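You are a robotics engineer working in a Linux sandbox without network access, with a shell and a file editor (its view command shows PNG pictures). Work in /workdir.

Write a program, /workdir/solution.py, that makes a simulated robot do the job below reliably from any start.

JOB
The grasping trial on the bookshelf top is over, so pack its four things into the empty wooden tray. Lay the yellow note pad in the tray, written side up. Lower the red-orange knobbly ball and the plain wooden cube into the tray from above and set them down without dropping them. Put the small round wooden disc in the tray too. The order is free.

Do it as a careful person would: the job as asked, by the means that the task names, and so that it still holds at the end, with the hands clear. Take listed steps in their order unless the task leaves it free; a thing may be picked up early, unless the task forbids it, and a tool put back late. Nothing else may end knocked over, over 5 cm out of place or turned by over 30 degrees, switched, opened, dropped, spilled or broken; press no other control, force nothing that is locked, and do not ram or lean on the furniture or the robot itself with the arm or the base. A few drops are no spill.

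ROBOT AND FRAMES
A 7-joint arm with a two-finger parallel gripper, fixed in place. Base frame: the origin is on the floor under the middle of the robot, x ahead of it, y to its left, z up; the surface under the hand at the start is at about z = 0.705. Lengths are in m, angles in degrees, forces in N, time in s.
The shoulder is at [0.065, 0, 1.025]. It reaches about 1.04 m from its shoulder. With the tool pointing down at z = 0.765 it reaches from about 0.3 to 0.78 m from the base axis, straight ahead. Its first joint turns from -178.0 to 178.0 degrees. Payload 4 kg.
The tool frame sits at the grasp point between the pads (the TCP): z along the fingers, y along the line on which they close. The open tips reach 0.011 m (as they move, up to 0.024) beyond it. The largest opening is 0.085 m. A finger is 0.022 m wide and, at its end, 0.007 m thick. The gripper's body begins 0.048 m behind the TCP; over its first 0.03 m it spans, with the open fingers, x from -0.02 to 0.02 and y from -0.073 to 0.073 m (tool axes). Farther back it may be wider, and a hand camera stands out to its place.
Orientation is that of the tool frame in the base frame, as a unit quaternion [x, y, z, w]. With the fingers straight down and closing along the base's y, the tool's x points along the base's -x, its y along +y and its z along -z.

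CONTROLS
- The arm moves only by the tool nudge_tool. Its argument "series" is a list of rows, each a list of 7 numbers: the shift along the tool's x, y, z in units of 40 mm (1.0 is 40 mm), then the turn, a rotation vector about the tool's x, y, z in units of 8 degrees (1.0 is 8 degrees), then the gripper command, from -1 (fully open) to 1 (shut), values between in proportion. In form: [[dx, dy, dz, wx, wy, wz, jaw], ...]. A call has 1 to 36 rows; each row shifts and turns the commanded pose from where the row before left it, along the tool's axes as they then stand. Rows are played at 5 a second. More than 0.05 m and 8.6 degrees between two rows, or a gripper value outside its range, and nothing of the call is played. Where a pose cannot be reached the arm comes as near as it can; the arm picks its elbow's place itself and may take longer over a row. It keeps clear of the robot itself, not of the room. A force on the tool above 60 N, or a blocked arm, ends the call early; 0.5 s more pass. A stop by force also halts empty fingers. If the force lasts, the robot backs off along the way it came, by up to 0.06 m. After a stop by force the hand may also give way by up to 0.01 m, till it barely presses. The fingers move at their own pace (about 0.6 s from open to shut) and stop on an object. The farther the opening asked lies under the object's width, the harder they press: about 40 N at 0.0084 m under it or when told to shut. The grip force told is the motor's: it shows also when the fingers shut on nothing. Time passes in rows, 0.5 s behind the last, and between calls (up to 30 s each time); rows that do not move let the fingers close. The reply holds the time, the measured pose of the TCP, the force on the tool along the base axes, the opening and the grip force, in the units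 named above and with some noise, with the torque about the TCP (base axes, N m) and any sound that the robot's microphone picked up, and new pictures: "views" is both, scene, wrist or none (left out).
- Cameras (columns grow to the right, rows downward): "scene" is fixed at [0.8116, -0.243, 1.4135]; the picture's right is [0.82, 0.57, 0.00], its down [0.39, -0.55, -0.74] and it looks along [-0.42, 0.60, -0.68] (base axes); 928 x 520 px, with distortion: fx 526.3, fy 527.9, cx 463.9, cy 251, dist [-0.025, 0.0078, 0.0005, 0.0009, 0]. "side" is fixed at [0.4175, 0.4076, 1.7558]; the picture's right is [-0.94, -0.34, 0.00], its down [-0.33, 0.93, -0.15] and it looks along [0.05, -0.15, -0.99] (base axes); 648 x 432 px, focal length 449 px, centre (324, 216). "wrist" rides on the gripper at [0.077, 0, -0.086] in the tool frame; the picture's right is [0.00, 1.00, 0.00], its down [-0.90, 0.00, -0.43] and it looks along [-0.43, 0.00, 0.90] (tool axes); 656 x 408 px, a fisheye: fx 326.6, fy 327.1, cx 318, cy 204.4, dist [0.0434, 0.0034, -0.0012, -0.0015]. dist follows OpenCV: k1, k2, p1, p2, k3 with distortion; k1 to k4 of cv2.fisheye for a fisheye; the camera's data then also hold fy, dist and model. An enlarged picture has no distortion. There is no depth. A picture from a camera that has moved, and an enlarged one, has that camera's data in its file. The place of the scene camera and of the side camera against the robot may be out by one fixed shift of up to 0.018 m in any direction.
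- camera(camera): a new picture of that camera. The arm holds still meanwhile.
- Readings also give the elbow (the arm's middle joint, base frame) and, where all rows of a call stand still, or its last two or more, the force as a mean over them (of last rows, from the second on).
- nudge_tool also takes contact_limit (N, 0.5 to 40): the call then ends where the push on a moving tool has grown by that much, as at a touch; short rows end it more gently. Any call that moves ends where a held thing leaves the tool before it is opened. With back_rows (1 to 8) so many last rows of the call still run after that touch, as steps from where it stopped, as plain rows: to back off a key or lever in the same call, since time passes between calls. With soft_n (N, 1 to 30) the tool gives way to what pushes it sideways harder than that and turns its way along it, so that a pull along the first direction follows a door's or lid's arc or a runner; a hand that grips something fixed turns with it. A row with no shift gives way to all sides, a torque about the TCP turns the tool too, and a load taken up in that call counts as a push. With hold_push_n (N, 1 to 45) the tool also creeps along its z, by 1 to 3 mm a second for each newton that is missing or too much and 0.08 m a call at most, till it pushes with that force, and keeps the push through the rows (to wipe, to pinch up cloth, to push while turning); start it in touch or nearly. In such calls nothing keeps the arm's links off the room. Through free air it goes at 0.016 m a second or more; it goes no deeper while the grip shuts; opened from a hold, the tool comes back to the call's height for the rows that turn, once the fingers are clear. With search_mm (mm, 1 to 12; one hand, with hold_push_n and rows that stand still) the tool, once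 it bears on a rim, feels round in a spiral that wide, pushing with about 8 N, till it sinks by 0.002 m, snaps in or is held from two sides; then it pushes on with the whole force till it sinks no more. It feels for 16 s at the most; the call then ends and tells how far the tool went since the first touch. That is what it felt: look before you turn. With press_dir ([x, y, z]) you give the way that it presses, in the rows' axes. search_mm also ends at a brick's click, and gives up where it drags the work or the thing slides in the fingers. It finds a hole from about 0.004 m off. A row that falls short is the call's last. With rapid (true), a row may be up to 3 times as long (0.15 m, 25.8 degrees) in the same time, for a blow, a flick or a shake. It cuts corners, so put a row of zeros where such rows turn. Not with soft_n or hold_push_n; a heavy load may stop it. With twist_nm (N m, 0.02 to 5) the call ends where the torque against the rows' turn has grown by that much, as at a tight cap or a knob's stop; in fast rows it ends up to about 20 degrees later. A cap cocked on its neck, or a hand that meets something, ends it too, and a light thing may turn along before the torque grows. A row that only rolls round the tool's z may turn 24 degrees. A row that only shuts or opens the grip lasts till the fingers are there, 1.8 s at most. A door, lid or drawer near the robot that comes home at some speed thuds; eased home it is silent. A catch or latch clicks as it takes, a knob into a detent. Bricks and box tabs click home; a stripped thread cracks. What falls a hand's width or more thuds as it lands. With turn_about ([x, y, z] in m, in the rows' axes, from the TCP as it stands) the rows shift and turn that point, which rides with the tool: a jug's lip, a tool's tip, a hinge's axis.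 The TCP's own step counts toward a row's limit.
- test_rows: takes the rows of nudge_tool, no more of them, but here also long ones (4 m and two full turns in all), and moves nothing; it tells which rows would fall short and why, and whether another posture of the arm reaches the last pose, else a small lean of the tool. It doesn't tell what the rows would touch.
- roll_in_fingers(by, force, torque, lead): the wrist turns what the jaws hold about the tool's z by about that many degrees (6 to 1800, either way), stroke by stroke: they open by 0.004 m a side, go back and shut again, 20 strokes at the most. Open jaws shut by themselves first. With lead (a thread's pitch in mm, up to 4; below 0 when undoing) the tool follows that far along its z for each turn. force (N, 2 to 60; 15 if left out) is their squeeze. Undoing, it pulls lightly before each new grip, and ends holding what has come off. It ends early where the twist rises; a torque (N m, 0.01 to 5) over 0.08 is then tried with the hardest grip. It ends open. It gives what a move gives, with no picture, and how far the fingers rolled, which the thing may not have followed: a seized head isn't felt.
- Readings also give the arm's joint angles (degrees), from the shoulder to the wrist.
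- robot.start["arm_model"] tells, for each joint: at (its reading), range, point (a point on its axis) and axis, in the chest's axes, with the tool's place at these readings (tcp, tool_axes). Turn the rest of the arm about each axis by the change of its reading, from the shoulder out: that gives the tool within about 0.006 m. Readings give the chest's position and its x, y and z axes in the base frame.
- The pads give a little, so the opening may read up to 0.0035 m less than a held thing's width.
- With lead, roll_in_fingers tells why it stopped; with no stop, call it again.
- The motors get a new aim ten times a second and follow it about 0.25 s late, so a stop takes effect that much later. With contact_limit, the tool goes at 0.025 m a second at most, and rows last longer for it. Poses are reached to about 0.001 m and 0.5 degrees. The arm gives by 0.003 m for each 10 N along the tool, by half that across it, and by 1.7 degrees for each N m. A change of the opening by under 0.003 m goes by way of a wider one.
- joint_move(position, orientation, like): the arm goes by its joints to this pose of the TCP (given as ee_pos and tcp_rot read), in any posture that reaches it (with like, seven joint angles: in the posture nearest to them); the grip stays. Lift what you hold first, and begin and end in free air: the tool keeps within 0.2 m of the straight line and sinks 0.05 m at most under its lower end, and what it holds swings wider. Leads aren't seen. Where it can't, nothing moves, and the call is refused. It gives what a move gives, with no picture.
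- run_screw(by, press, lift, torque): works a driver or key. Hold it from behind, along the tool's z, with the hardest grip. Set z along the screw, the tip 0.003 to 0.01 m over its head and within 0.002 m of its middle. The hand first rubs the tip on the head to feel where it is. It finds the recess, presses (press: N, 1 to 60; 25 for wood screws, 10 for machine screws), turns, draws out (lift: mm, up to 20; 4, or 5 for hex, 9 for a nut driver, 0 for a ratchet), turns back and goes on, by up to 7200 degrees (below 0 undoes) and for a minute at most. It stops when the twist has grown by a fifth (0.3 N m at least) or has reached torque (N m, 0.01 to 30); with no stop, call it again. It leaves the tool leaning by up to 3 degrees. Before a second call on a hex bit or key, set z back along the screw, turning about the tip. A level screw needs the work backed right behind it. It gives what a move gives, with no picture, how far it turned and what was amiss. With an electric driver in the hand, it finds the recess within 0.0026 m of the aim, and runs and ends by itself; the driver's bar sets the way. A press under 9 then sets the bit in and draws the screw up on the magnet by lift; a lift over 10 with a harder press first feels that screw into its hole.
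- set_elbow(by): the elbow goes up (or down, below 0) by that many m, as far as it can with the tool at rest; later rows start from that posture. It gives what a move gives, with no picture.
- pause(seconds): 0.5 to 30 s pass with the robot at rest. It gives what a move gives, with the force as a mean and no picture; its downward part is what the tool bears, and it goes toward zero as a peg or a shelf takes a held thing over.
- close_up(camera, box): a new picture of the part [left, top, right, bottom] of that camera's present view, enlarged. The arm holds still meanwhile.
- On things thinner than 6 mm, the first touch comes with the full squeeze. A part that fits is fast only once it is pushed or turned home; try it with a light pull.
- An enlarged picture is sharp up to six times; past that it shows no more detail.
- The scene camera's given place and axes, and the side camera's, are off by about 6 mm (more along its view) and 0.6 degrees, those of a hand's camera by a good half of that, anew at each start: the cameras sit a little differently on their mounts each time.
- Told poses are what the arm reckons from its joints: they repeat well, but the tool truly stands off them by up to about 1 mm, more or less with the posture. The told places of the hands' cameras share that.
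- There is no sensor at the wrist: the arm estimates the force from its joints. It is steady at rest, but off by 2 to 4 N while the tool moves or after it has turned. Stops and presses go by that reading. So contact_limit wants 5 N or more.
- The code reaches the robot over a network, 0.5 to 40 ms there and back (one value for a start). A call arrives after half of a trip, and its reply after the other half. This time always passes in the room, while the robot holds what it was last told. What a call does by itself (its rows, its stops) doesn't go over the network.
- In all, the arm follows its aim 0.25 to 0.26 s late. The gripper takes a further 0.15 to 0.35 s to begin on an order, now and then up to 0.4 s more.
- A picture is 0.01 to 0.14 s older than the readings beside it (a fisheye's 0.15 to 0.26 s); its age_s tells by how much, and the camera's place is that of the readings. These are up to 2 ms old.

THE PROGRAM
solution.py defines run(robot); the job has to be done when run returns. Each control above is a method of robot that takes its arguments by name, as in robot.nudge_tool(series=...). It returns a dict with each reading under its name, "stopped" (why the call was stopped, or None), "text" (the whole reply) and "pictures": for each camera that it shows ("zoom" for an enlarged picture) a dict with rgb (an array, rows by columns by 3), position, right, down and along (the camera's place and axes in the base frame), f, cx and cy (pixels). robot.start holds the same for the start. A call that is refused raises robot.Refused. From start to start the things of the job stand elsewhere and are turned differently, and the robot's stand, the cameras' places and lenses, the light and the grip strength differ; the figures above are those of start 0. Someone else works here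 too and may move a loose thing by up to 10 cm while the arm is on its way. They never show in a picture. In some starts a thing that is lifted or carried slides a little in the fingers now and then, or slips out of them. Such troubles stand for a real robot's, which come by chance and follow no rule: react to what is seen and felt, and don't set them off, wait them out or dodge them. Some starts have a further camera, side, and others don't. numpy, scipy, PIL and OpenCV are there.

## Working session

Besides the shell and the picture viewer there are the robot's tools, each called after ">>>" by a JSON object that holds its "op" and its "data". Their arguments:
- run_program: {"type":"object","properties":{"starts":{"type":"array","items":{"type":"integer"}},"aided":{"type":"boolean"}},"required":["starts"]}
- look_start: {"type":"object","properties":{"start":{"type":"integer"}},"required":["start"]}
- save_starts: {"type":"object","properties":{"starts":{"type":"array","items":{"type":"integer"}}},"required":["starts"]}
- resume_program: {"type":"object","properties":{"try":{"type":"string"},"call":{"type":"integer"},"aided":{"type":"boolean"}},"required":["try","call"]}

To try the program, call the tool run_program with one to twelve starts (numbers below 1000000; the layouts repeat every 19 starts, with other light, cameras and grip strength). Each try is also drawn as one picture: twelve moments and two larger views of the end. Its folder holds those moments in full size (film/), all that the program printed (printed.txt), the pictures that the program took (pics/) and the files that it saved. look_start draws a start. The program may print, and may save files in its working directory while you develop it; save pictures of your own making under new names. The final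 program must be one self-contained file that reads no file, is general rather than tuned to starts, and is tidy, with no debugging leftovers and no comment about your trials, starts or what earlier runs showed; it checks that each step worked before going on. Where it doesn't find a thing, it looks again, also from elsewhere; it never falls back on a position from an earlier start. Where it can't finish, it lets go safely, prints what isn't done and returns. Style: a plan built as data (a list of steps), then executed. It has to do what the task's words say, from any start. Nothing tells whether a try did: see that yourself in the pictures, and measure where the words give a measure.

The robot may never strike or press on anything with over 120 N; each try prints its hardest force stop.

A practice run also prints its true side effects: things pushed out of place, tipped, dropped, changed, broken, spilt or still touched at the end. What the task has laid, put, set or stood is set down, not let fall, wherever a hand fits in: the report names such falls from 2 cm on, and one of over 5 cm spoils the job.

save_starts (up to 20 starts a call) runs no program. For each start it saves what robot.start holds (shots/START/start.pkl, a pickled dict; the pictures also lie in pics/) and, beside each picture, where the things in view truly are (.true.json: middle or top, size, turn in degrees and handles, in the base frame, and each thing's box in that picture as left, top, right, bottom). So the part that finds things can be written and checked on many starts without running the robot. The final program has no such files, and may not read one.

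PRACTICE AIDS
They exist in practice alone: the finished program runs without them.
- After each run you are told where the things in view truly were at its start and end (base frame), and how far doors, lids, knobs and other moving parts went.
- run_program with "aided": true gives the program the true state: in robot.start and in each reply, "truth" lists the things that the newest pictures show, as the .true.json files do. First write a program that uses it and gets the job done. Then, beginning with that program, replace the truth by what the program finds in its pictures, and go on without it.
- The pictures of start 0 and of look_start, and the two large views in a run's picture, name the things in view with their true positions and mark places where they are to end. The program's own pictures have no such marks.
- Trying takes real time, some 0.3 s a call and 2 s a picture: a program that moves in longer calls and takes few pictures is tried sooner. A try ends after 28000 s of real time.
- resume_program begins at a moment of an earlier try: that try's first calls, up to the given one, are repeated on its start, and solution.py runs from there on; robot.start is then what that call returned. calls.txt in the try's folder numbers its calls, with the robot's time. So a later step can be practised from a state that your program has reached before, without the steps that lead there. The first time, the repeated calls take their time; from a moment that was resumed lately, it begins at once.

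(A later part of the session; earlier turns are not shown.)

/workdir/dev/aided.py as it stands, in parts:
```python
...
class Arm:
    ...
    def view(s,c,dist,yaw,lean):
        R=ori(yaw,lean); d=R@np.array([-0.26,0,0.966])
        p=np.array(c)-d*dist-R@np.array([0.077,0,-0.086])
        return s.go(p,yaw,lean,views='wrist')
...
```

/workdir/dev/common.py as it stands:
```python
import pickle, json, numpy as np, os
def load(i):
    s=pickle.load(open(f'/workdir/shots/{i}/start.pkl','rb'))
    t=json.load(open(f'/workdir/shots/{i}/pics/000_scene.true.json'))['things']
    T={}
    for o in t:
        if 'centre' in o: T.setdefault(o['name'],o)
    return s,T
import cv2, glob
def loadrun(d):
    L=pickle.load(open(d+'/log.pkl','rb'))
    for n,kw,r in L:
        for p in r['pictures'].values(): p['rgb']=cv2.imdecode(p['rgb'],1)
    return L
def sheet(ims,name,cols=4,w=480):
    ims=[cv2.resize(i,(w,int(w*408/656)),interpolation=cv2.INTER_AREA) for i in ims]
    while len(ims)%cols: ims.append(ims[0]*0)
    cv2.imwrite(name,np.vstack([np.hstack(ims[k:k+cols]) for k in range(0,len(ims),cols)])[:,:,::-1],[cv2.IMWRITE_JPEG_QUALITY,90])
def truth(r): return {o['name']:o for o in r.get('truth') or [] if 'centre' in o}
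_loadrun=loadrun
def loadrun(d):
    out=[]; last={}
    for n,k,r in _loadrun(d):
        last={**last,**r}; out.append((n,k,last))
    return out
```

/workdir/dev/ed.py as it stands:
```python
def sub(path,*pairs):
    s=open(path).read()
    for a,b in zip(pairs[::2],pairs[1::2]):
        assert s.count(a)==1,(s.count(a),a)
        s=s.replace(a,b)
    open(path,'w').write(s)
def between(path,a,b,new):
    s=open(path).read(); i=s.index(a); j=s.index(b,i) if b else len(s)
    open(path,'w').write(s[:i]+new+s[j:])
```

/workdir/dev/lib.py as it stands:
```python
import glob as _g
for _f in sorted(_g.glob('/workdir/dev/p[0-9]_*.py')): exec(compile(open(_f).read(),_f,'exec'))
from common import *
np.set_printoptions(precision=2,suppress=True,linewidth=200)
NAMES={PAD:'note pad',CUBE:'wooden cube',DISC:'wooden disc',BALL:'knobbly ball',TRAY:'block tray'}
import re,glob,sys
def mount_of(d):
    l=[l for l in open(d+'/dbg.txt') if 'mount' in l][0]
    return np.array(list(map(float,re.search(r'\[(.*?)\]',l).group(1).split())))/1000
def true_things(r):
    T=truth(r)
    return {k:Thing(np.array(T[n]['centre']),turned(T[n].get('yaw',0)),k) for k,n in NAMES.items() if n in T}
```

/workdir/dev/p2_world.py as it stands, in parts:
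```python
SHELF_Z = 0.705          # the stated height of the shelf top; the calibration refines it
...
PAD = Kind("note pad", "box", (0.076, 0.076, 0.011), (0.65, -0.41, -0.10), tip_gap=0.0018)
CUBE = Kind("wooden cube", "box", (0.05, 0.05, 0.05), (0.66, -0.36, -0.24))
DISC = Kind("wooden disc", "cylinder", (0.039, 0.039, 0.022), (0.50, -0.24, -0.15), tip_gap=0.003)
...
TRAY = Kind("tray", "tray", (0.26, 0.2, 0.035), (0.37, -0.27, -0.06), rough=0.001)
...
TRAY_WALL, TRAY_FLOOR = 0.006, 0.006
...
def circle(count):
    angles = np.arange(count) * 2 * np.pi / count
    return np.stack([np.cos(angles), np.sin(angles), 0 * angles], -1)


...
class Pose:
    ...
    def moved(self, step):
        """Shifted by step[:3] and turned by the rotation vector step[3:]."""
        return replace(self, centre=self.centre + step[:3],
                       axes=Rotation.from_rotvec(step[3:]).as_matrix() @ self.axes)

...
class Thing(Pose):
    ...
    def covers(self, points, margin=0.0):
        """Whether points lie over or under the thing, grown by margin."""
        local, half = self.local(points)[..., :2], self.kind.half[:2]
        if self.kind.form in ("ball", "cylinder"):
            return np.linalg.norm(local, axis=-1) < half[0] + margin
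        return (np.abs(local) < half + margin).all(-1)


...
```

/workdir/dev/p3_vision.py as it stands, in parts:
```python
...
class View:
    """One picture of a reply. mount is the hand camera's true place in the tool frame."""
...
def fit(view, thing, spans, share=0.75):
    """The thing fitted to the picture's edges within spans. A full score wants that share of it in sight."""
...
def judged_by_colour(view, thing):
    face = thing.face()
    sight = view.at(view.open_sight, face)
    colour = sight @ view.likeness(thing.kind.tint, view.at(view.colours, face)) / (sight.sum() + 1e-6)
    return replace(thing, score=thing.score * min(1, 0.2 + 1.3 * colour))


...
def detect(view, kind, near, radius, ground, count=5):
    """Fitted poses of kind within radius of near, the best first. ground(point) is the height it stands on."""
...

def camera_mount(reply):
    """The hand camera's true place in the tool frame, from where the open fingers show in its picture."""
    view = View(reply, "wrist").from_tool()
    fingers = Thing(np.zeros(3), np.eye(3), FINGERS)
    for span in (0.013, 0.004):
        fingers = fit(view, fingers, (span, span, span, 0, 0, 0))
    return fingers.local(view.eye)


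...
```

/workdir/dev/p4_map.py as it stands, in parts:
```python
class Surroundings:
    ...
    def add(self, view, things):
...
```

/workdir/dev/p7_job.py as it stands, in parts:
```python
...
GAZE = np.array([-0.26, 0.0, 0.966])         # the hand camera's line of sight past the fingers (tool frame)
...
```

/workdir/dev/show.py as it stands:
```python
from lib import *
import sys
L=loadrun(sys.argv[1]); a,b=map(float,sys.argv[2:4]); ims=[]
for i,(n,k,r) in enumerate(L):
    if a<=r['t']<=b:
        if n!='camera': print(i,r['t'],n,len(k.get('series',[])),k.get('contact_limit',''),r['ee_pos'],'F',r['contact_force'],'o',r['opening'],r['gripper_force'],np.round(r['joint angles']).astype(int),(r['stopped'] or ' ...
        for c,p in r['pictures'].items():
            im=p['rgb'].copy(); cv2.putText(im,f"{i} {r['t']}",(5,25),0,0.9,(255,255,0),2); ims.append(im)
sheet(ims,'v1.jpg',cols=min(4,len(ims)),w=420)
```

```bash
cd /workdir/dev; grep -n -B14 -A1 'TROUBLE it has moved' ../runs/012_start202/dbg.txt | cut -c1-260 | sed -n '1,70p'; python3 show.py ../runs/012_start202 296 327 | cut -c1-200 | tail -12
```

```text
1-survey tray 0.0
2-  mount [ 75.23315466   1.97858987 -83.62234697] [55.1, 20.5, -2.3, 99.0, 1.0, 60.6, -0.6]
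3-locate note pad 10.5
4-  look 12.8 [0.417 0.548] [('tray', [0.4316, 0.5376], 0.89), ('wooden disc', [0.3614, 0.3839], 0.93), ('knobbly ball', [0.2764, 0.4614], 0.71)]
5-  look 17.4 [0.612 0.03 ] [('note pad', [0.6294, 0.0118], 0.98), ('wooden cube', [0.6409, 0.0184], 0.32)]
6-  look 19.8 [0.688 0.015] [('note pad', [0.629, 0.0127], 0.96), ('wooden cube', [0.5618, 0.099], 0.32)]
7-  look 24.4 [0.362 0.409] [('tray', [0.432, 0.5376], 0.66), ('note pad', [0.5007, 0.1936], 0.4), ('wooden disc', [0.3619, 0.3831], 0.97), ('wooden cube', [0.504, 0.2157], 0.38), ('knobbly ball', [0.2771, 0.4608], 0.97)]
8-  look 28.5 [0.688 0.17 ] [('note pad', [0.6287, 0.0119], 0.95), ('wooden disc', [0.6552, 0.0278], 0.37), ('wooden cube', [0.648, 0.0389], 0.4)]
9-grasp note pad 28.5
10-  grasp [0.629  0.0127 0.7213] -25 0 0.0272
11-  stage 32.1 [ 0.1 -1.4  0. ] [ 1.5  1.2 85.3] 0.97
12-  stage 35.6 [-24.8  11.7   0. ] [-27.3   0.2  26.5] 0.22
13:TROUBLE it has moved
14-free_hand note pad 35.6
--
30-  place [0.4351 0.4767 0.7274] [0.4359 0.4702 0.7225] 38 0.0163
31-  height 0.06
32-  hold 70.8 [-0.5 -0.2 11.6] 0.8 0.96 0.96 0.0759 0.0005
33-  place [0.4351 0.4767 0.7274] [0.4359 0.4702 0.7225] 38 0.0163
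34-INJECTED DROP note pad 78.9
35-TROUBLE injected drop
36-free_hand note pad 78.9
37-locate note pad 80.5
38-  look 82.4 [0.435 0.54 ] [('tray', [0.4314, 0.5377], 0.85), ('note pad', [0.4561, 0.4344], 0.76), ('wooden disc', [0.3613, 0.3835], 0.93), ('knobbly ball', [0.2768, 0.4603], 0.73)]
39-  look 85.0 [0.456 0.434] [('tray', [0.4321, 0.5379], 0.74), ('note pad', [0.4572, 0.4359], 0.72), ('wooden disc', [0.362, 0.3836], 0.9), ('wooden cube', [0.4126, 0.2206], 0.54), ('knobbly ball', [0.2773, 0.4624], 0.46)]
40-grasp note pad 85.0
41-  grasp [0.4572 0.4359 0.7273] 38 0 0.0094
42-  stage 88.0 [-3.5 -2.7  0. ] [-3.5  0.4 86. ] 0.71
43-  stage 91.5 [-1.7 -4.3  0. ] [-4.2  3.  25.8] 0.51
44:TROUBLE it has moved
45-free_hand note pad 91.5
--
169-locate note pad 286.4
170-  look 287.8 [0.435 0.54 ] [('tray', [0.4316, 0.5382], 0.82), ('note pad', [0.4496, 0.445], 0.95), ('wooden disc', [0.3617, 0.5578], 0.88), ('wooden cube', [0.5012, 0.5202], 0.76)]
171-  look 290.3 [0.45  0.445] [('tray', [0.4318, 0.5383], 0.74), ('note pad', [0.4493, 0.4449], 0.71), ('wooden disc', [0.3618, 0.5578], 0.82), ('wooden cube', [0.5013, 0.52], 0.74)]
172-grasp note pad 290.3
173-  grasp [0.4493 0.4449 0.73  ] 127 18 -0.0005
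174-  look 293.2 [0.549 0.452] [('tray', [0.4324, 0.5381], 0.77), ('note pad', [0.4533, 0.4392], 0.79), ('wooden disc', [0.3619, 0.5582], 0.84), ('wooden cube', [0.5013, 0.5202], 0.78)]
175-  grasp [0.4533 0.4392 0.7273] 37 0 0.0047
176-  look 296.1 [0.447 0.539] [('tray', [0.4319, 0.5373], 0.81), ('note pad', [0.4496, 0.4438], 0.95), ('wooden disc', [0.3621, 0.5571], 0.84), ('wooden cube', [0.5016, 0.5192], 0.8)]
177-  grasp [0.4496 0.4438 0.7273] 37 0 -0.0019
178-  look 299.0 [0.35  0.437] [('tray', [0.4319, 0.5379], 0.52), ('note pad', [0.4496, 0.4442], 0.94), ('wooden disc', [0.3621, 0.5573], 0.8), ('wooden cube', [0.4759, 0.2479], 0.35)]
179-  grasp [0.4496 0.4442 0.7293] 127 12 -0.0014
180-  look 301.9 [0.456 0.344] [('tray', [0.45, 0.5151], 0.31), ('note pad', [0.4547, 0.4383], 0.72), ('wooden disc', [0.3623, 0.5579], 0.82), ('wooden cube', [0.5447, 0.1829], 0.35)]
181-  grasp [0.4547 0.4383 0.7273] 37 0 0.0056
182-  stage 305.1 [-5.2  6.   0. ] [-0.8 -7.3 86.2] 0.94
183:TROUBLE it has moved
184-free_hand note pad 305.1
185-locate note pad 306.3
186-  look 308.7 [0.432 0.537] [('tray', [0.4315, 0.5381], 0.82), ('note pad', [0.4497, 0.4449], 0.95), ('wooden disc', [0.3618, 0.5579], 0.86), ('wooden cube', [0.5012, 0.5201], 0.76)]
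187-  look 311.2 [0.45  0.445] [('tray', [0.4321, 0.5384], 0.74), ('note pad', [0.4497, 0.445], 0.7), ('wooden disc', [0.3621, 0.558], 0.84), ('wooden cube', [0.5017, 0.5201], 0.72)]
188-grasp note pad 311.2
189-  grasp [0.4497 0.445  0.7293] 127 12 -0.0009
190-  look 314.1 [0.549 0.452] [('tray', [0.4325, 0.5381], 0.77), ('note pad', [0.4534, 0.4393], 0.79), ('wooden disc', [0.3619, 0.5582], 0.85), ('wooden cube', [0.5014, 0.5202], 0.78)]
191-  grasp [0.4534 0.4393 0.7273] 37 0 0.0047
192-  look 317.1 [0.447 0.539] [('tray', [0.4312, 0.5379], 0.8), ('note pad', [0.4491, 0.4445], 0.94), ('wooden disc', [0.3615, 0.5575], 0.86), ('wooden cube', [0.5009, 0.5199], 0.78)]
193-  grasp [0.4491 0.4445 0.7273] 37 0 -0.0019
194-  look 320.0 [0.349 0.438] [('tray', [0.4315, 0.5377], 0.52), ('note pad', [0.4492, 0.4441], 0.94), ('wooden disc', [0.3616, 0.5572], 0.8)]
195-  grasp [0.4491 0.4445 0.7273] 37 0 -0.0019
196-  look 322.9 [0.456 0.345] [('note pad', [0.4548, 0.4385], 0.72), ('wooden disc', [0.3625, 0.558], 0.83), ('wooden cube', [0.5378, 0.1759], 0.32)]
197-  grasp [0.4548 0.4385 0.7273] 37 0 0.0063
198-  stage 326.0 [-5.1  5.8  0. ] [-2.  -7.7 85.6] 0.95
199:TROUBLE it has moved
200-free_hand note pad 326.0
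--
231-locate note pad 389.8
232-  look 393.9 [0.432 0.538] [('tray', [0.4316, 0.5381], 0.83), ('note pad', [0.4497, 0.4449], 0.95), ('wooden disc', [0.3618, 0.5578], 0.86), ('wooden cube', [0.5013, 0.52], 0.74)]
233-  look 396.7 [0.45  0.445] [('tray', [0.432, 0.5382], 0.74), ('note pad', [0.4496, 0.4449], 0.71), ('wooden disc', [0.3621, 0.5579], 0.83), ('wooden cube', [0.5017, 0.52], 0.74)]
234-grasp note pad 396.7
235-  grasp [0.4496 0.4449 0.7293] 127 12 -0.0009
194 296.1 nudge_tool 7  [0.4151, 0.4982, 0.8948] F [0.5, 0.3, -1.7] o 0.0851 0.1 [58 38  7 82 -6 45  5] 
196 299.0 nudge_tool 7  [0.3277, 0.4088, 0.8984] F [2.5, 2.1, -2.9] o 0.0851 0.1 [ 61  27   6 102  -4  41   3] 
198 301.9 nudge_tool 7  [0.4283, 0.322, 0.8987] F [-0.6, 1.6, -1.7] o 0.0851 0.0 [ 48  27  10 102  -7  42   6] 
200 305.1 nudge_tool 8  [0.4546, 0.4393, 0.8027] F [-0.8, 0.7, -1.0] o 0.0851 0.1 [ 54  52  11  72 -10  57  -4] 
202 306.3 nudge_tool 3  [0.4541, 0.4391, 0.8144] F [0.0, 1.6, -3.1] o 0.0851 0.1 [ 54  51  11  72 -10  58  -4] 
203 308.7 nudge_tool 9  [0.4022, 0.4967, 0.8955] F [-0.2, 2.1, -2.9] o 0.0851 0.0 [59 37  6 85 -6 43  5] 
205 311.2 nudge_tool 6  [0.4238, 0.4189, 0.8986] F [-0.8, 1.7, -1.3] o 0.0851 0.1 [55 34  9 89 -7 48  6] 
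207 314.1 nudge_tool 6  [0.5111, 0.418, 0.8948] F [-1.1, 0.7, -2.9] o 0.0851 0.1 [48 39 10 82 -9 45  7] 
209 317.1 nudge_tool 7  [0.4156, 0.4999, 0.8943] F [0.8, 1.5, -2.5] o 0.0851 0.2 [59 39  7 82 -6 45  4] 
211 320.0 nudge_tool 7  [0.3282, 0.4086, 0.8986] F [0.4, 2.7, -1.9] o 0.0851 0.0 [ 62  27   8 102  -5  41   5] 
213 322.9 nudge_tool 7  [0.4281, 0.3226, 0.8986] F [-0.1, 2.7, -1.5] o 0.0851 0.1 [ 49  27  11 102  -8  42   8] 
215 326.0 nudge_tool 8  [0.4552, 0.4391, 0.8021] F [1.7, 0.2, -0.6] o 0.0851 0.1 [ 54  52  12  73 -11  56  -4] 
```

View /workdir/dev/v1.jpg

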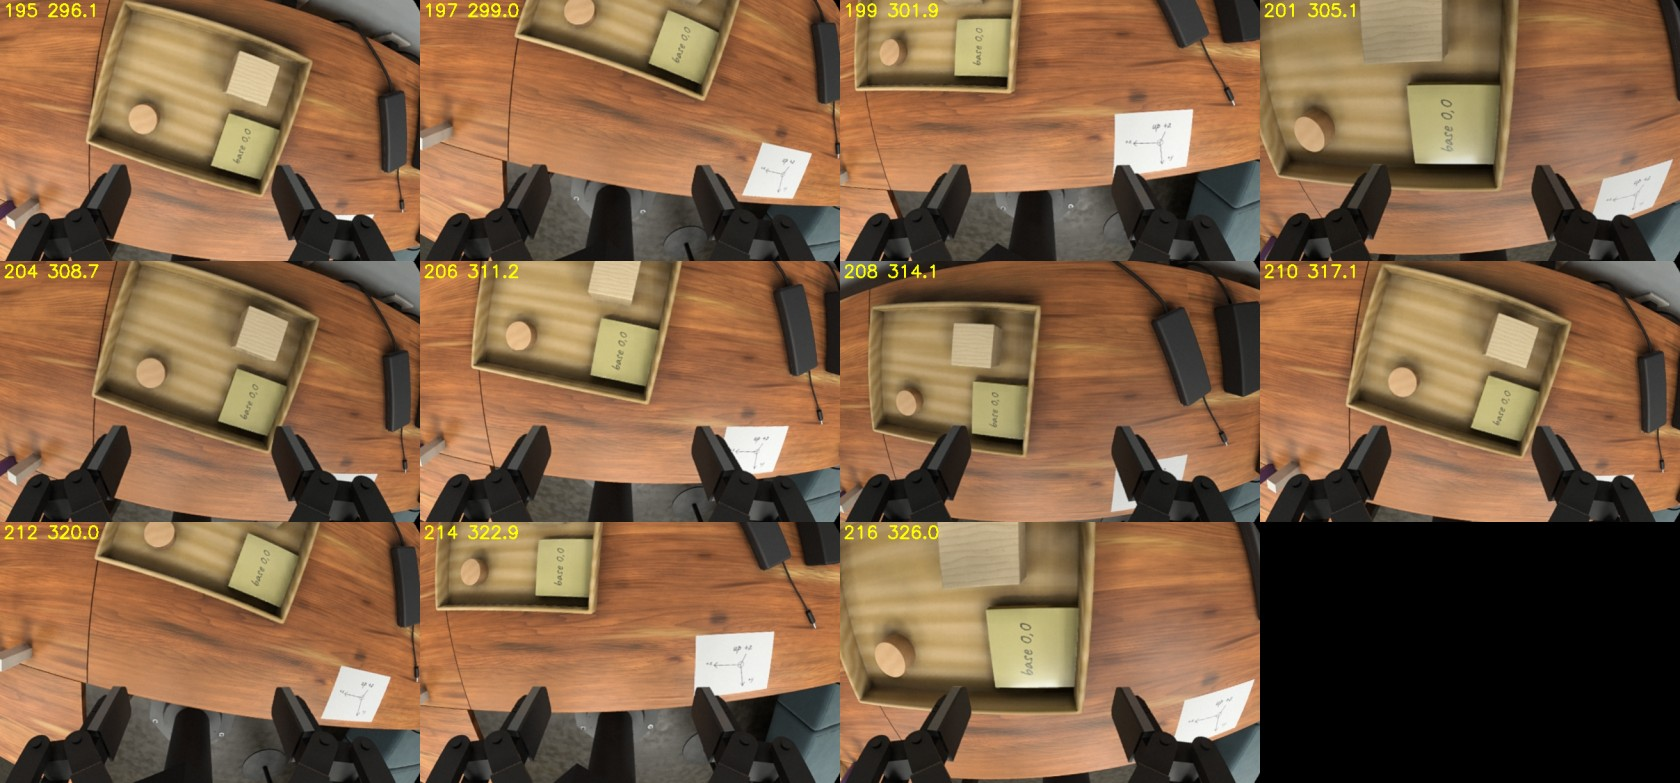

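```bash
cd /workdir/dev; grep -n -B6 'TROUBLE the hand met' ../runs/012_start203/dbg.txt | cut -c1-260 | sed -n '1,32p'; python3 show.py ../runs/012_start203 183 193 | cut -c1-200 | tail -6; cp v1.jpg v2.jpg; python3 show.py ../runs/012_start203 259 269 | cut -c1-200 | tail -6; python3 -c "
import cv2,numpy as np
a,b=cv2.imread('v2.jpg'),cv2.imread('v1.jpg'); w=max(a.shape[1],b.shape[1])
cv2.imwrite('v1.jpg',np.vstack([np.pad(x,((0,0),(0,w-x.shape[1]),(0,0))) for x in (a,b)]))"
```

```text
120-  look 179.7 [0.297 0.526] [('note pad', [0.4588, 0.5002], 0.5), ('wooden disc', [0.4001, 0.532], 0.37), ('wooden cube', [0.3941, 0.5491], 0.84), ('knobbly ball', [0.2764, 0.5305], 0.75)]
121-  grasp [0.3941 0.5491 0.7424] 134 18 -0.0015
122-  look 182.5 [0.418 0.452] [('note pad', [0.453, 0.5016], 0.79), ('wooden disc', [0.3508, 0.6382], 0.81), ('wooden cube', [0.3937, 0.5497], 0.95), ('knobbly ball', [0.2756, 0.5315], 0.78)]
123-  grasp [0.3941 0.5491 0.7424] 134 18 -0.0015
124-  stage 186.9 [ 0.8 -0.5  0. ] [-26.1   0.6  76.7] 0.93
125-  stage 189.2 [-0.   0.5  0. ] [-16.5   0.4  53. ] 0.91
126:TROUBLE the hand met something on its way down
--
137-  look 207.4 [0.296 0.524] [('note pad', [0.4579, 0.5], 0.55), ('wooden disc', [0.3982, 0.5304], 0.39), ('wooden cube', [0.3924, 0.5473], 0.83), ('knobbly ball', [0.2766, 0.5301], 0.74)]
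138-  grasp [0.3924 0.5473 0.7424] 43 18 -0.0019
139-  look 210.3 [0.416 0.45 ] [('note pad', [0.4541, 0.5005], 0.81), ('wooden disc', [0.3497, 0.6368], 0.83), ('wooden cube', [0.3922, 0.5481], 0.96), ('knobbly ball', [0.2763, 0.5312], 0.73)]
140-  grasp [0.3924 0.5473 0.7424] 43 18 -0.0019
141-  stage 213.2 [0.6 0.3 0. ] [-25.1   0.2  77.4] 0.89
142-  stage 215.4 [0.1 0.4 0. ] [-16.5  -0.3  53. ] 0.83
143:TROUBLE the hand met something on its way down
--
172-  look 255.7 [0.26  0.563] [('tray', [0.3754, 0.6483], 0.3), ('note pad', [0.4686, 0.4867], 0.39), ('wooden disc', [0.3757, 0.5386], 0.38), ('wooden cube', [0.3929, 0.5471], 0.81), ('knobbly ball', [0.3548, 0.5924], 0.96)]
173-  grasp [0.3548 0.5924 0.7431] 130 24 -0.0008
174-  look 258.8 [0.386 0.498] [('note pad', [0.4546, 0.4989], 0.78), ('wooden disc', [0.3571, 0.6538], 0.71), ('wooden cube', [0.3934, 0.5473], 0.99), ('knobbly ball', [0.3554, 0.5957], 0.77)]
175-  grasp [0.3548 0.5924 0.7431] 130 24 -0.0008
176-  stage 263.2 [1.8 1.4 0. ] [-30.9   2.5  69.3] 0.95
177-  stage 265.0 [0.  0.1 0. ] [-23.3   0.   52.5] 0.94
178:TROUBLE the hand met something on its way down
--
189-  look 283.9 [0.26  0.563] [('tray', [0.3755, 0.6483], 0.31), ('note pad', [0.4687, 0.4865], 0.39), ('wooden disc', [0.3764, 0.5389], 0.36), ('wooden cube', [0.3929, 0.547], 0.8), ('knobbly ball', [0.3547, 0.5919], 0.95)]
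190-  grasp [0.3547 0.5919 0.7431] 130 24 -0.0014
191-  look 287.4 [0.386 0.497] [('note pad', [0.4547, 0.4984], 0.79), ('wooden disc', [0.3571, 0.6536], 0.66), ('wooden cube', [0.3933, 0.547], 0.99), ('knobbly ball', [0.3554, 0.5956], 0.82)]
192-  grasp [0.3547 0.5919 0.7431] 130 24 -0.0014
193-  stage 291.8 [1.3 1.7 0. ] [-30.3   1.8  68.8] 0.95
194-  stage 293.6 [0.5 0.6 0. ] [-23.3   0.8  53.3] 0.95
195:TROUBLE the hand met something on its way down
--
128 186.9 nudge_tool 15  [0.3936, 0.549, 0.817] F [-0.3, 0.0, -0.6] o 0.0651 0.0 [ 40  58 -22  62   1  59  81] 
130 189.2 nudge_tool 8 6 [0.395, 0.5483, 0.7915] F [-0.2, -0.3, -0.6] o 0.0651 0.2 [ 40  60 -22  63   2  56  81] 
132 191.8 nudge_tool 12 6 [0.395, 0.549, 0.7531] F [0.8, -0.7, 0.3] o 0.0651 0.1 [ 40  63 -22  64   2  53  82] stopped in row 10: the force on the tool changed by as much 
182 263.2 nudge_tool 14  [0.3547, 0.5924, 0.8179] F [1.7, -1.6, -0.5] o 0.0805 0.0 [ 41  59 -26  63  -1  54  76] 
184 265.0 nudge_tool 6 6 [0.3567, 0.594, 0.7994] F [-1.7, -0.2, -0.1] o 0.0805 0.0 [ 42  61 -26  63  -1  53  76] 
186 267.9 nudge_tool 14 6 [0.3574, 0.594, 0.7556] F [1.0, 1.4, 1.0] o 0.0805 0.8 [ 42  65 -26  63   0  49  78] stopped in row 12: the force on the tool changed by as much 
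```

View /workdir/dev/v1.jpg

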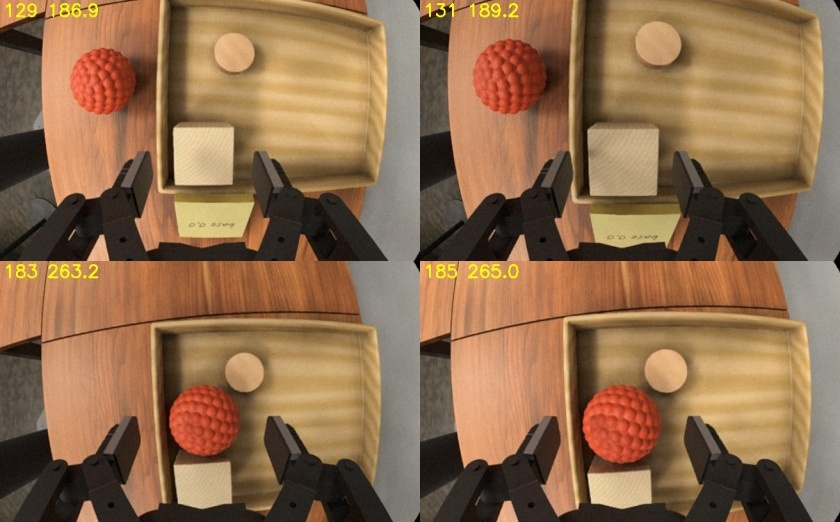

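```bash
cd /workdir/dev; python3 - <<'EOF'
from ed import *
sub('p3_vision.py','''def camera_mount(reply):''','''def propped(view, thing):
    """The thing, found lying flat, fitted as if it were propped up on something."""
    guesses = []
    for tilt, axis in product((0.45, 0.85), circle(8)):
        guess = thing.moved(np.r_[0, 0, 0, tilt * axis])
        sight = view.eye - guess.centre
        guess = replace(guess, centre=guess.centre + sight * (thing.foot - guess.foot) / sight[2])
        guesses.append(fit(view, guess, (0.015, 0.015, 0, 0, 0, 0.3)))
    guesses.sort(key=lambda guess: -guess.score)
    found = [judged_by_colour(view, fit(view, guess, (0.004, 0.004, 0.008, 0.25, 0.25, 0.1))) for guess in guesses[:4]]
    return max(found, key=lambda guess: guess.score)


def camera_mount(reply):''')
EOF
cat > t_prop.py <<'EOF'
from lib import *
import time
for d in sys.argv[1:]:
    L=loadrun(d); m=mount_of(d); seen=set()
    for i,(n,k,r) in enumerate(L):
        if n!='camera' or k['camera']!='wrist' or r['ee_pos'][2]<0.84 or r['opening']<0.08: continue
        T=true_things(r)
        v=View(r,'wrist',m); aim=v.eye+0.27*v.tool.axes@GAZE
        for kind in (PAD,DISC,CUBE):
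            if kind not in T or np.linalg.norm((T[kind].centre-aim)[:2])>0.05: continue
            key=(kind.name,tuple(T[kind].centre.round(2)))
            if key in seen: continue
            seen.add(key)
            tray=T.get(TRAY)
            g=lambda p: SHELF_Z+(TRAY_FLOOR if tray and tray.covers(p) else 0)
            f=detect(v,kind,aim,0.1,g)
            if not f: print(d[-3:],r['t'],kind.name,'none'); continue
            t0=time.time(); p=propped(v,f[0])
            print(d[-3:],r['t'],kind.name[-4:],'z',T[kind].centre[2],'flat %.2f'%f[0].score,((f[0].centre-T[kind].centre)*1000).round(),'prop %.2f tilt %.0f foot %.3f'%(p.score,p.tilt,p.foot),((p.centre-T[kind].centre)*1000).round(),'%.1fs'%(time.time()-t0))
EOF
python3 t_prop.py ../runs/012_start20?; python3 - <<'EOF'
import sys; sys.path.insert(0,'/workdir/dev')
from lib import *
L=loadrun('/workdir/runs/012_start204'); print([truth(r).get('note pad') for n,k,r in L if n=='camera'][-1])
EOF
```

```text
200 7.6 cube z 0.73 flat 0.79 [-0.  0.  0.] prop 0.94 tilt 19 foot 0.697 [-2. -7.  1.] 0.7s
200 14.8  pad z 0.71 flat 0.97 [0. 0. 0.] prop 0.97 tilt 6 foot 0.707 [0. 0. 7.] 0.5s
200 21.7 disc z 0.716 flat 0.96 [ 1. -0.  0.] prop 0.96 tilt 8 foot 0.705 [0. 0. 3.] 0.2s
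200 53.2  pad z 0.729 flat 0.64 [  2.   0. -19.] prop 0.94 tilt 30 foot 0.710 [0. 1. 4.] 0.5s
200 112.3 disc z 0.716 flat 0.98 [2. 1. 0.] prop 0.97 tilt 10 foot 0.709 [1. 0. 7.] 0.2s
200 172.3 cube z 0.736 flat 0.95 [0. 1. 0.] prop 0.95 tilt 9 foot 0.710 [ 1. -2.  3.] 0.6s
201 14.9  pad z 0.71 flat 0.97 [-0.  0.  0.] prop 0.97 tilt 8 foot 0.702 [-0.  0.  4.] 0.5s
201 50.0  pad z 0.725 flat 0.82 [ -0.   1. -15.] prop 0.93 tilt 15 foot 0.707 [ 0. -0. -2.] 0.5s
201 50.0 disc z 0.716 flat 0.46 [ 0. -1.  0.] prop 0.50 tilt 8 foot 0.706 [ 1. -1.  4.] 0.2s
201 66.3  pad z 0.724 flat 0.79 [  0.   1. -14.] prop 0.94 tilt 21 foot 0.707 [-0. -1.  2.] 0.6s
201 122.5 disc z 0.722 flat 0.87 [ 0. -0.  0.] prop 0.87 tilt 5 foot 0.708 [ 0.  0. -1.] 0.2s
201 154.2 cube z 0.73 flat 0.97 [ 1. -1.  0.] prop 0.97 tilt 4 foot 0.706 [-1. -1.  3.] 0.7s
201 261.3  pad z 0.711 flat 0.96 [ 0. -0. -1.] prop 0.96 tilt 6 foot 0.704 [ 0. -0.  3.] 0.5s
201 304.3  pad z 0.716 flat 0.95 [ 1. -1.  0.] prop 0.92 tilt 8 foot 0.709 [ 1. -1.  5.] 0.4s
202 17.4  pad z 0.71 flat 0.98 [ 0. -0.  0.] prop 0.98 tilt 6 foot 0.703 [ 0. -0.  4.] 0.5s
202 24.4 disc z 0.716 flat 0.97 [-1.  0.  0.] prop 0.97 tilt 8 foot 0.703 [-1. -1.  1.] 0.2s
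202 48.8  pad z 0.71 flat 0.98 [0. 1. 0.] prop 0.98 tilt 4 foot 0.705 [0. 1. 4.] 0.5s
202 85.0  pad z 0.732 flat 0.72 [  1.  -0. -16.] prop 0.88 tilt 23 foot 0.713 [-1.  0.  2.] 0.6s
202 120.7 disc z 0.716 flat 0.98 [-0.  1.  0.] prop 0.98 tilt 8 foot 0.705 [-1.  0.  3.] 0.2s
202 160.3 cube z 0.73 flat 0.98 [-1. -0.  0.] prop 0.96 tilt 5 foot 0.705 [-2.  1.  2.] 0.7s
202 290.3  pad z 0.716 flat 0.71 [-1.  1.  0.] prop 0.70 tilt 6 foot 0.716 [1. 0. 9.] 0.5s
203 14.8  pad z 0.71 flat 0.98 [-0.  1.  0.] prop 0.98 tilt 4 foot 0.705 [-0.  1.  4.] 0.5s
203 53.0  pad z 0.73 flat 0.58 [  1.   3. -20.] prop 0.96 tilt 32 foot 0.707 [-1.  0.  2.] 0.5s
203 75.8 disc z 0.716 flat 0.96 [-1.  1.  0.] prop 0.96 tilt 2 foot 0.704 [-1.  1.  0.] 0.2s
203 102.1 disc z 0.716 flat 0.99 [-1.  1.  0.] prop 0.99 tilt 0 foot 0.708 [-1.  1.  3.] 0.2s
203 147.9 cube z 0.73 flat 0.98 [-1.  1.  0.] prop 0.97 tilt 8 foot 0.704 [-4.  1.  3.] 0.6s
203 171.3 cube z 0.736 flat 0.98 [-1. -1.  0.] prop 0.98 tilt 5 foot 0.712 [ 1. -3.  3.] 0.6s
203 177.0 disc z 0.722 flat 0.83 [-1. -1.  0.] prop 0.83 tilt 7 foot 0.706 [-1.  1. -3.] 0.2s
203 199.0 cube z 0.736 flat 0.98 [-1. -0.  0.] prop 0.98 tilt 4 foot 0.711 [-3.  0.  3.] 0.6s
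203 252.9 disc z 0.722 flat 0.88 [-1. -1.  0.] prop 0.94 tilt 12 foot 0.705 [ 1. -1. -2.] 0.2s
203 307.4  pad z 0.727 flat 0.72 [ -1.   3. -17.] prop 0.96 tilt 28 foot 0.708 [-1.  1.  3.] 0.5s
203 462.1  pad z 0.71 flat 0.68 [-1.  1.  0.] prop 0.66 tilt 7 foot 0.710 [-2.  2. 10.] 0.5s
203 573.7  pad z 0.716 flat 0.91 [-1.  0.  0.] prop 0.92 tilt 3 foot 0.706 [-0.  1. -2.] 0.5s
204 16.0  pad z 0.71 flat 0.98 [-2.  1.  0.] prop 0.98 tilt 12 foot 0.697 [-1.  1.  3.] 0.6s
204 53.3  pad z 0.728 flat 0.79 [ -0.   1. -18.] prop 0.97 tilt 28 foot 0.707 [-0. -0.  2.] 0.5s
204 77.2 disc z 0.716 flat 0.98 [-1. -1.  0.] prop 0.98 tilt 3 foot 0.705 [-1. -1.  1.] 0.2s
204 100.4 disc z 0.716 flat 0.98 [-1. -0.  0.] prop 0.98 tilt 2 foot 0.706 [-1. -0.  2.] 0.2s
204 133.1 cube z 0.73 flat 0.99 [-1. -1.  0.] prop 0.99 tilt 4 foot 0.705 [-1. -3.  2.] 0.7s
204 159.4 cube z 0.73 flat 0.99 [-1. -1.  0.] prop 0.99 tilt 3 foot 0.706 [-2. -1.  2.] 0.6s
204 162.4 disc z 0.722 flat 0.90 [-1. -1.  0.] prop 0.91 tilt 9 foot 0.704 [-0.  1. -4.] 0.2s
204 229.2 disc z 0.722 flat 0.85 [ 0. -2.  0.] prop 0.91 tilt 9 foot 0.703 [-2. -2. -5.] 0.2s
205 8.9 cube z 0.73 flat 0.86 [0. 1. 0.] prop 0.96 tilt 15 foot 0.695 [-2. -6. -2.] 0.6s
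205 16.2  pad z 0.71 flat 0.98 [0. 0. 0.] prop 0.98 tilt 2 foot 0.708 [1. 0. 5.] 0.5s
205 52.3  pad z 0.732 flat 0.37 [  2.  -0. -22.] prop 0.81 tilt 35 foot 0.708 [-0.  0.  3.] 0.5s
205 165.3 disc z 0.716 flat 0.98 [1. 1. 0.] prop 0.97 tilt 6 foot 0.708 [0. 1. 5.] 0.2s
205 188.1 disc z 0.722 flat 0.94 [-0.  0.  0.] prop 0.95 tilt 5 foot 0.710 [-1. -0.  1.] 0.2s
205 248.2 cube z 0.73 flat 0.98 [ 0. -0.  0.] prop 0.98 tilt 10 foot 0.705 [ 1. -3.  5.] 0.6s
205 325.9 disc z 0.722 flat 0.88 [-0.  0.  0.] prop 0.92 tilt 14 foot 0.704 [ 0.  3. -2.] 0.2s
205 394.6  pad z 0.729 flat 0.60 [  1.   2. -19.] prop 0.83 tilt 30 foot 0.709 [0. 0. 3.] 0.5s
{'name': 'note pad', 'centre': [0.409, 0.422, 0.728], 'size': [0.076, 0.076, 0.011], 'yaw': -59.0, 'tilt': 28, 'foot_top_z': [0.705, 0.751]}
```

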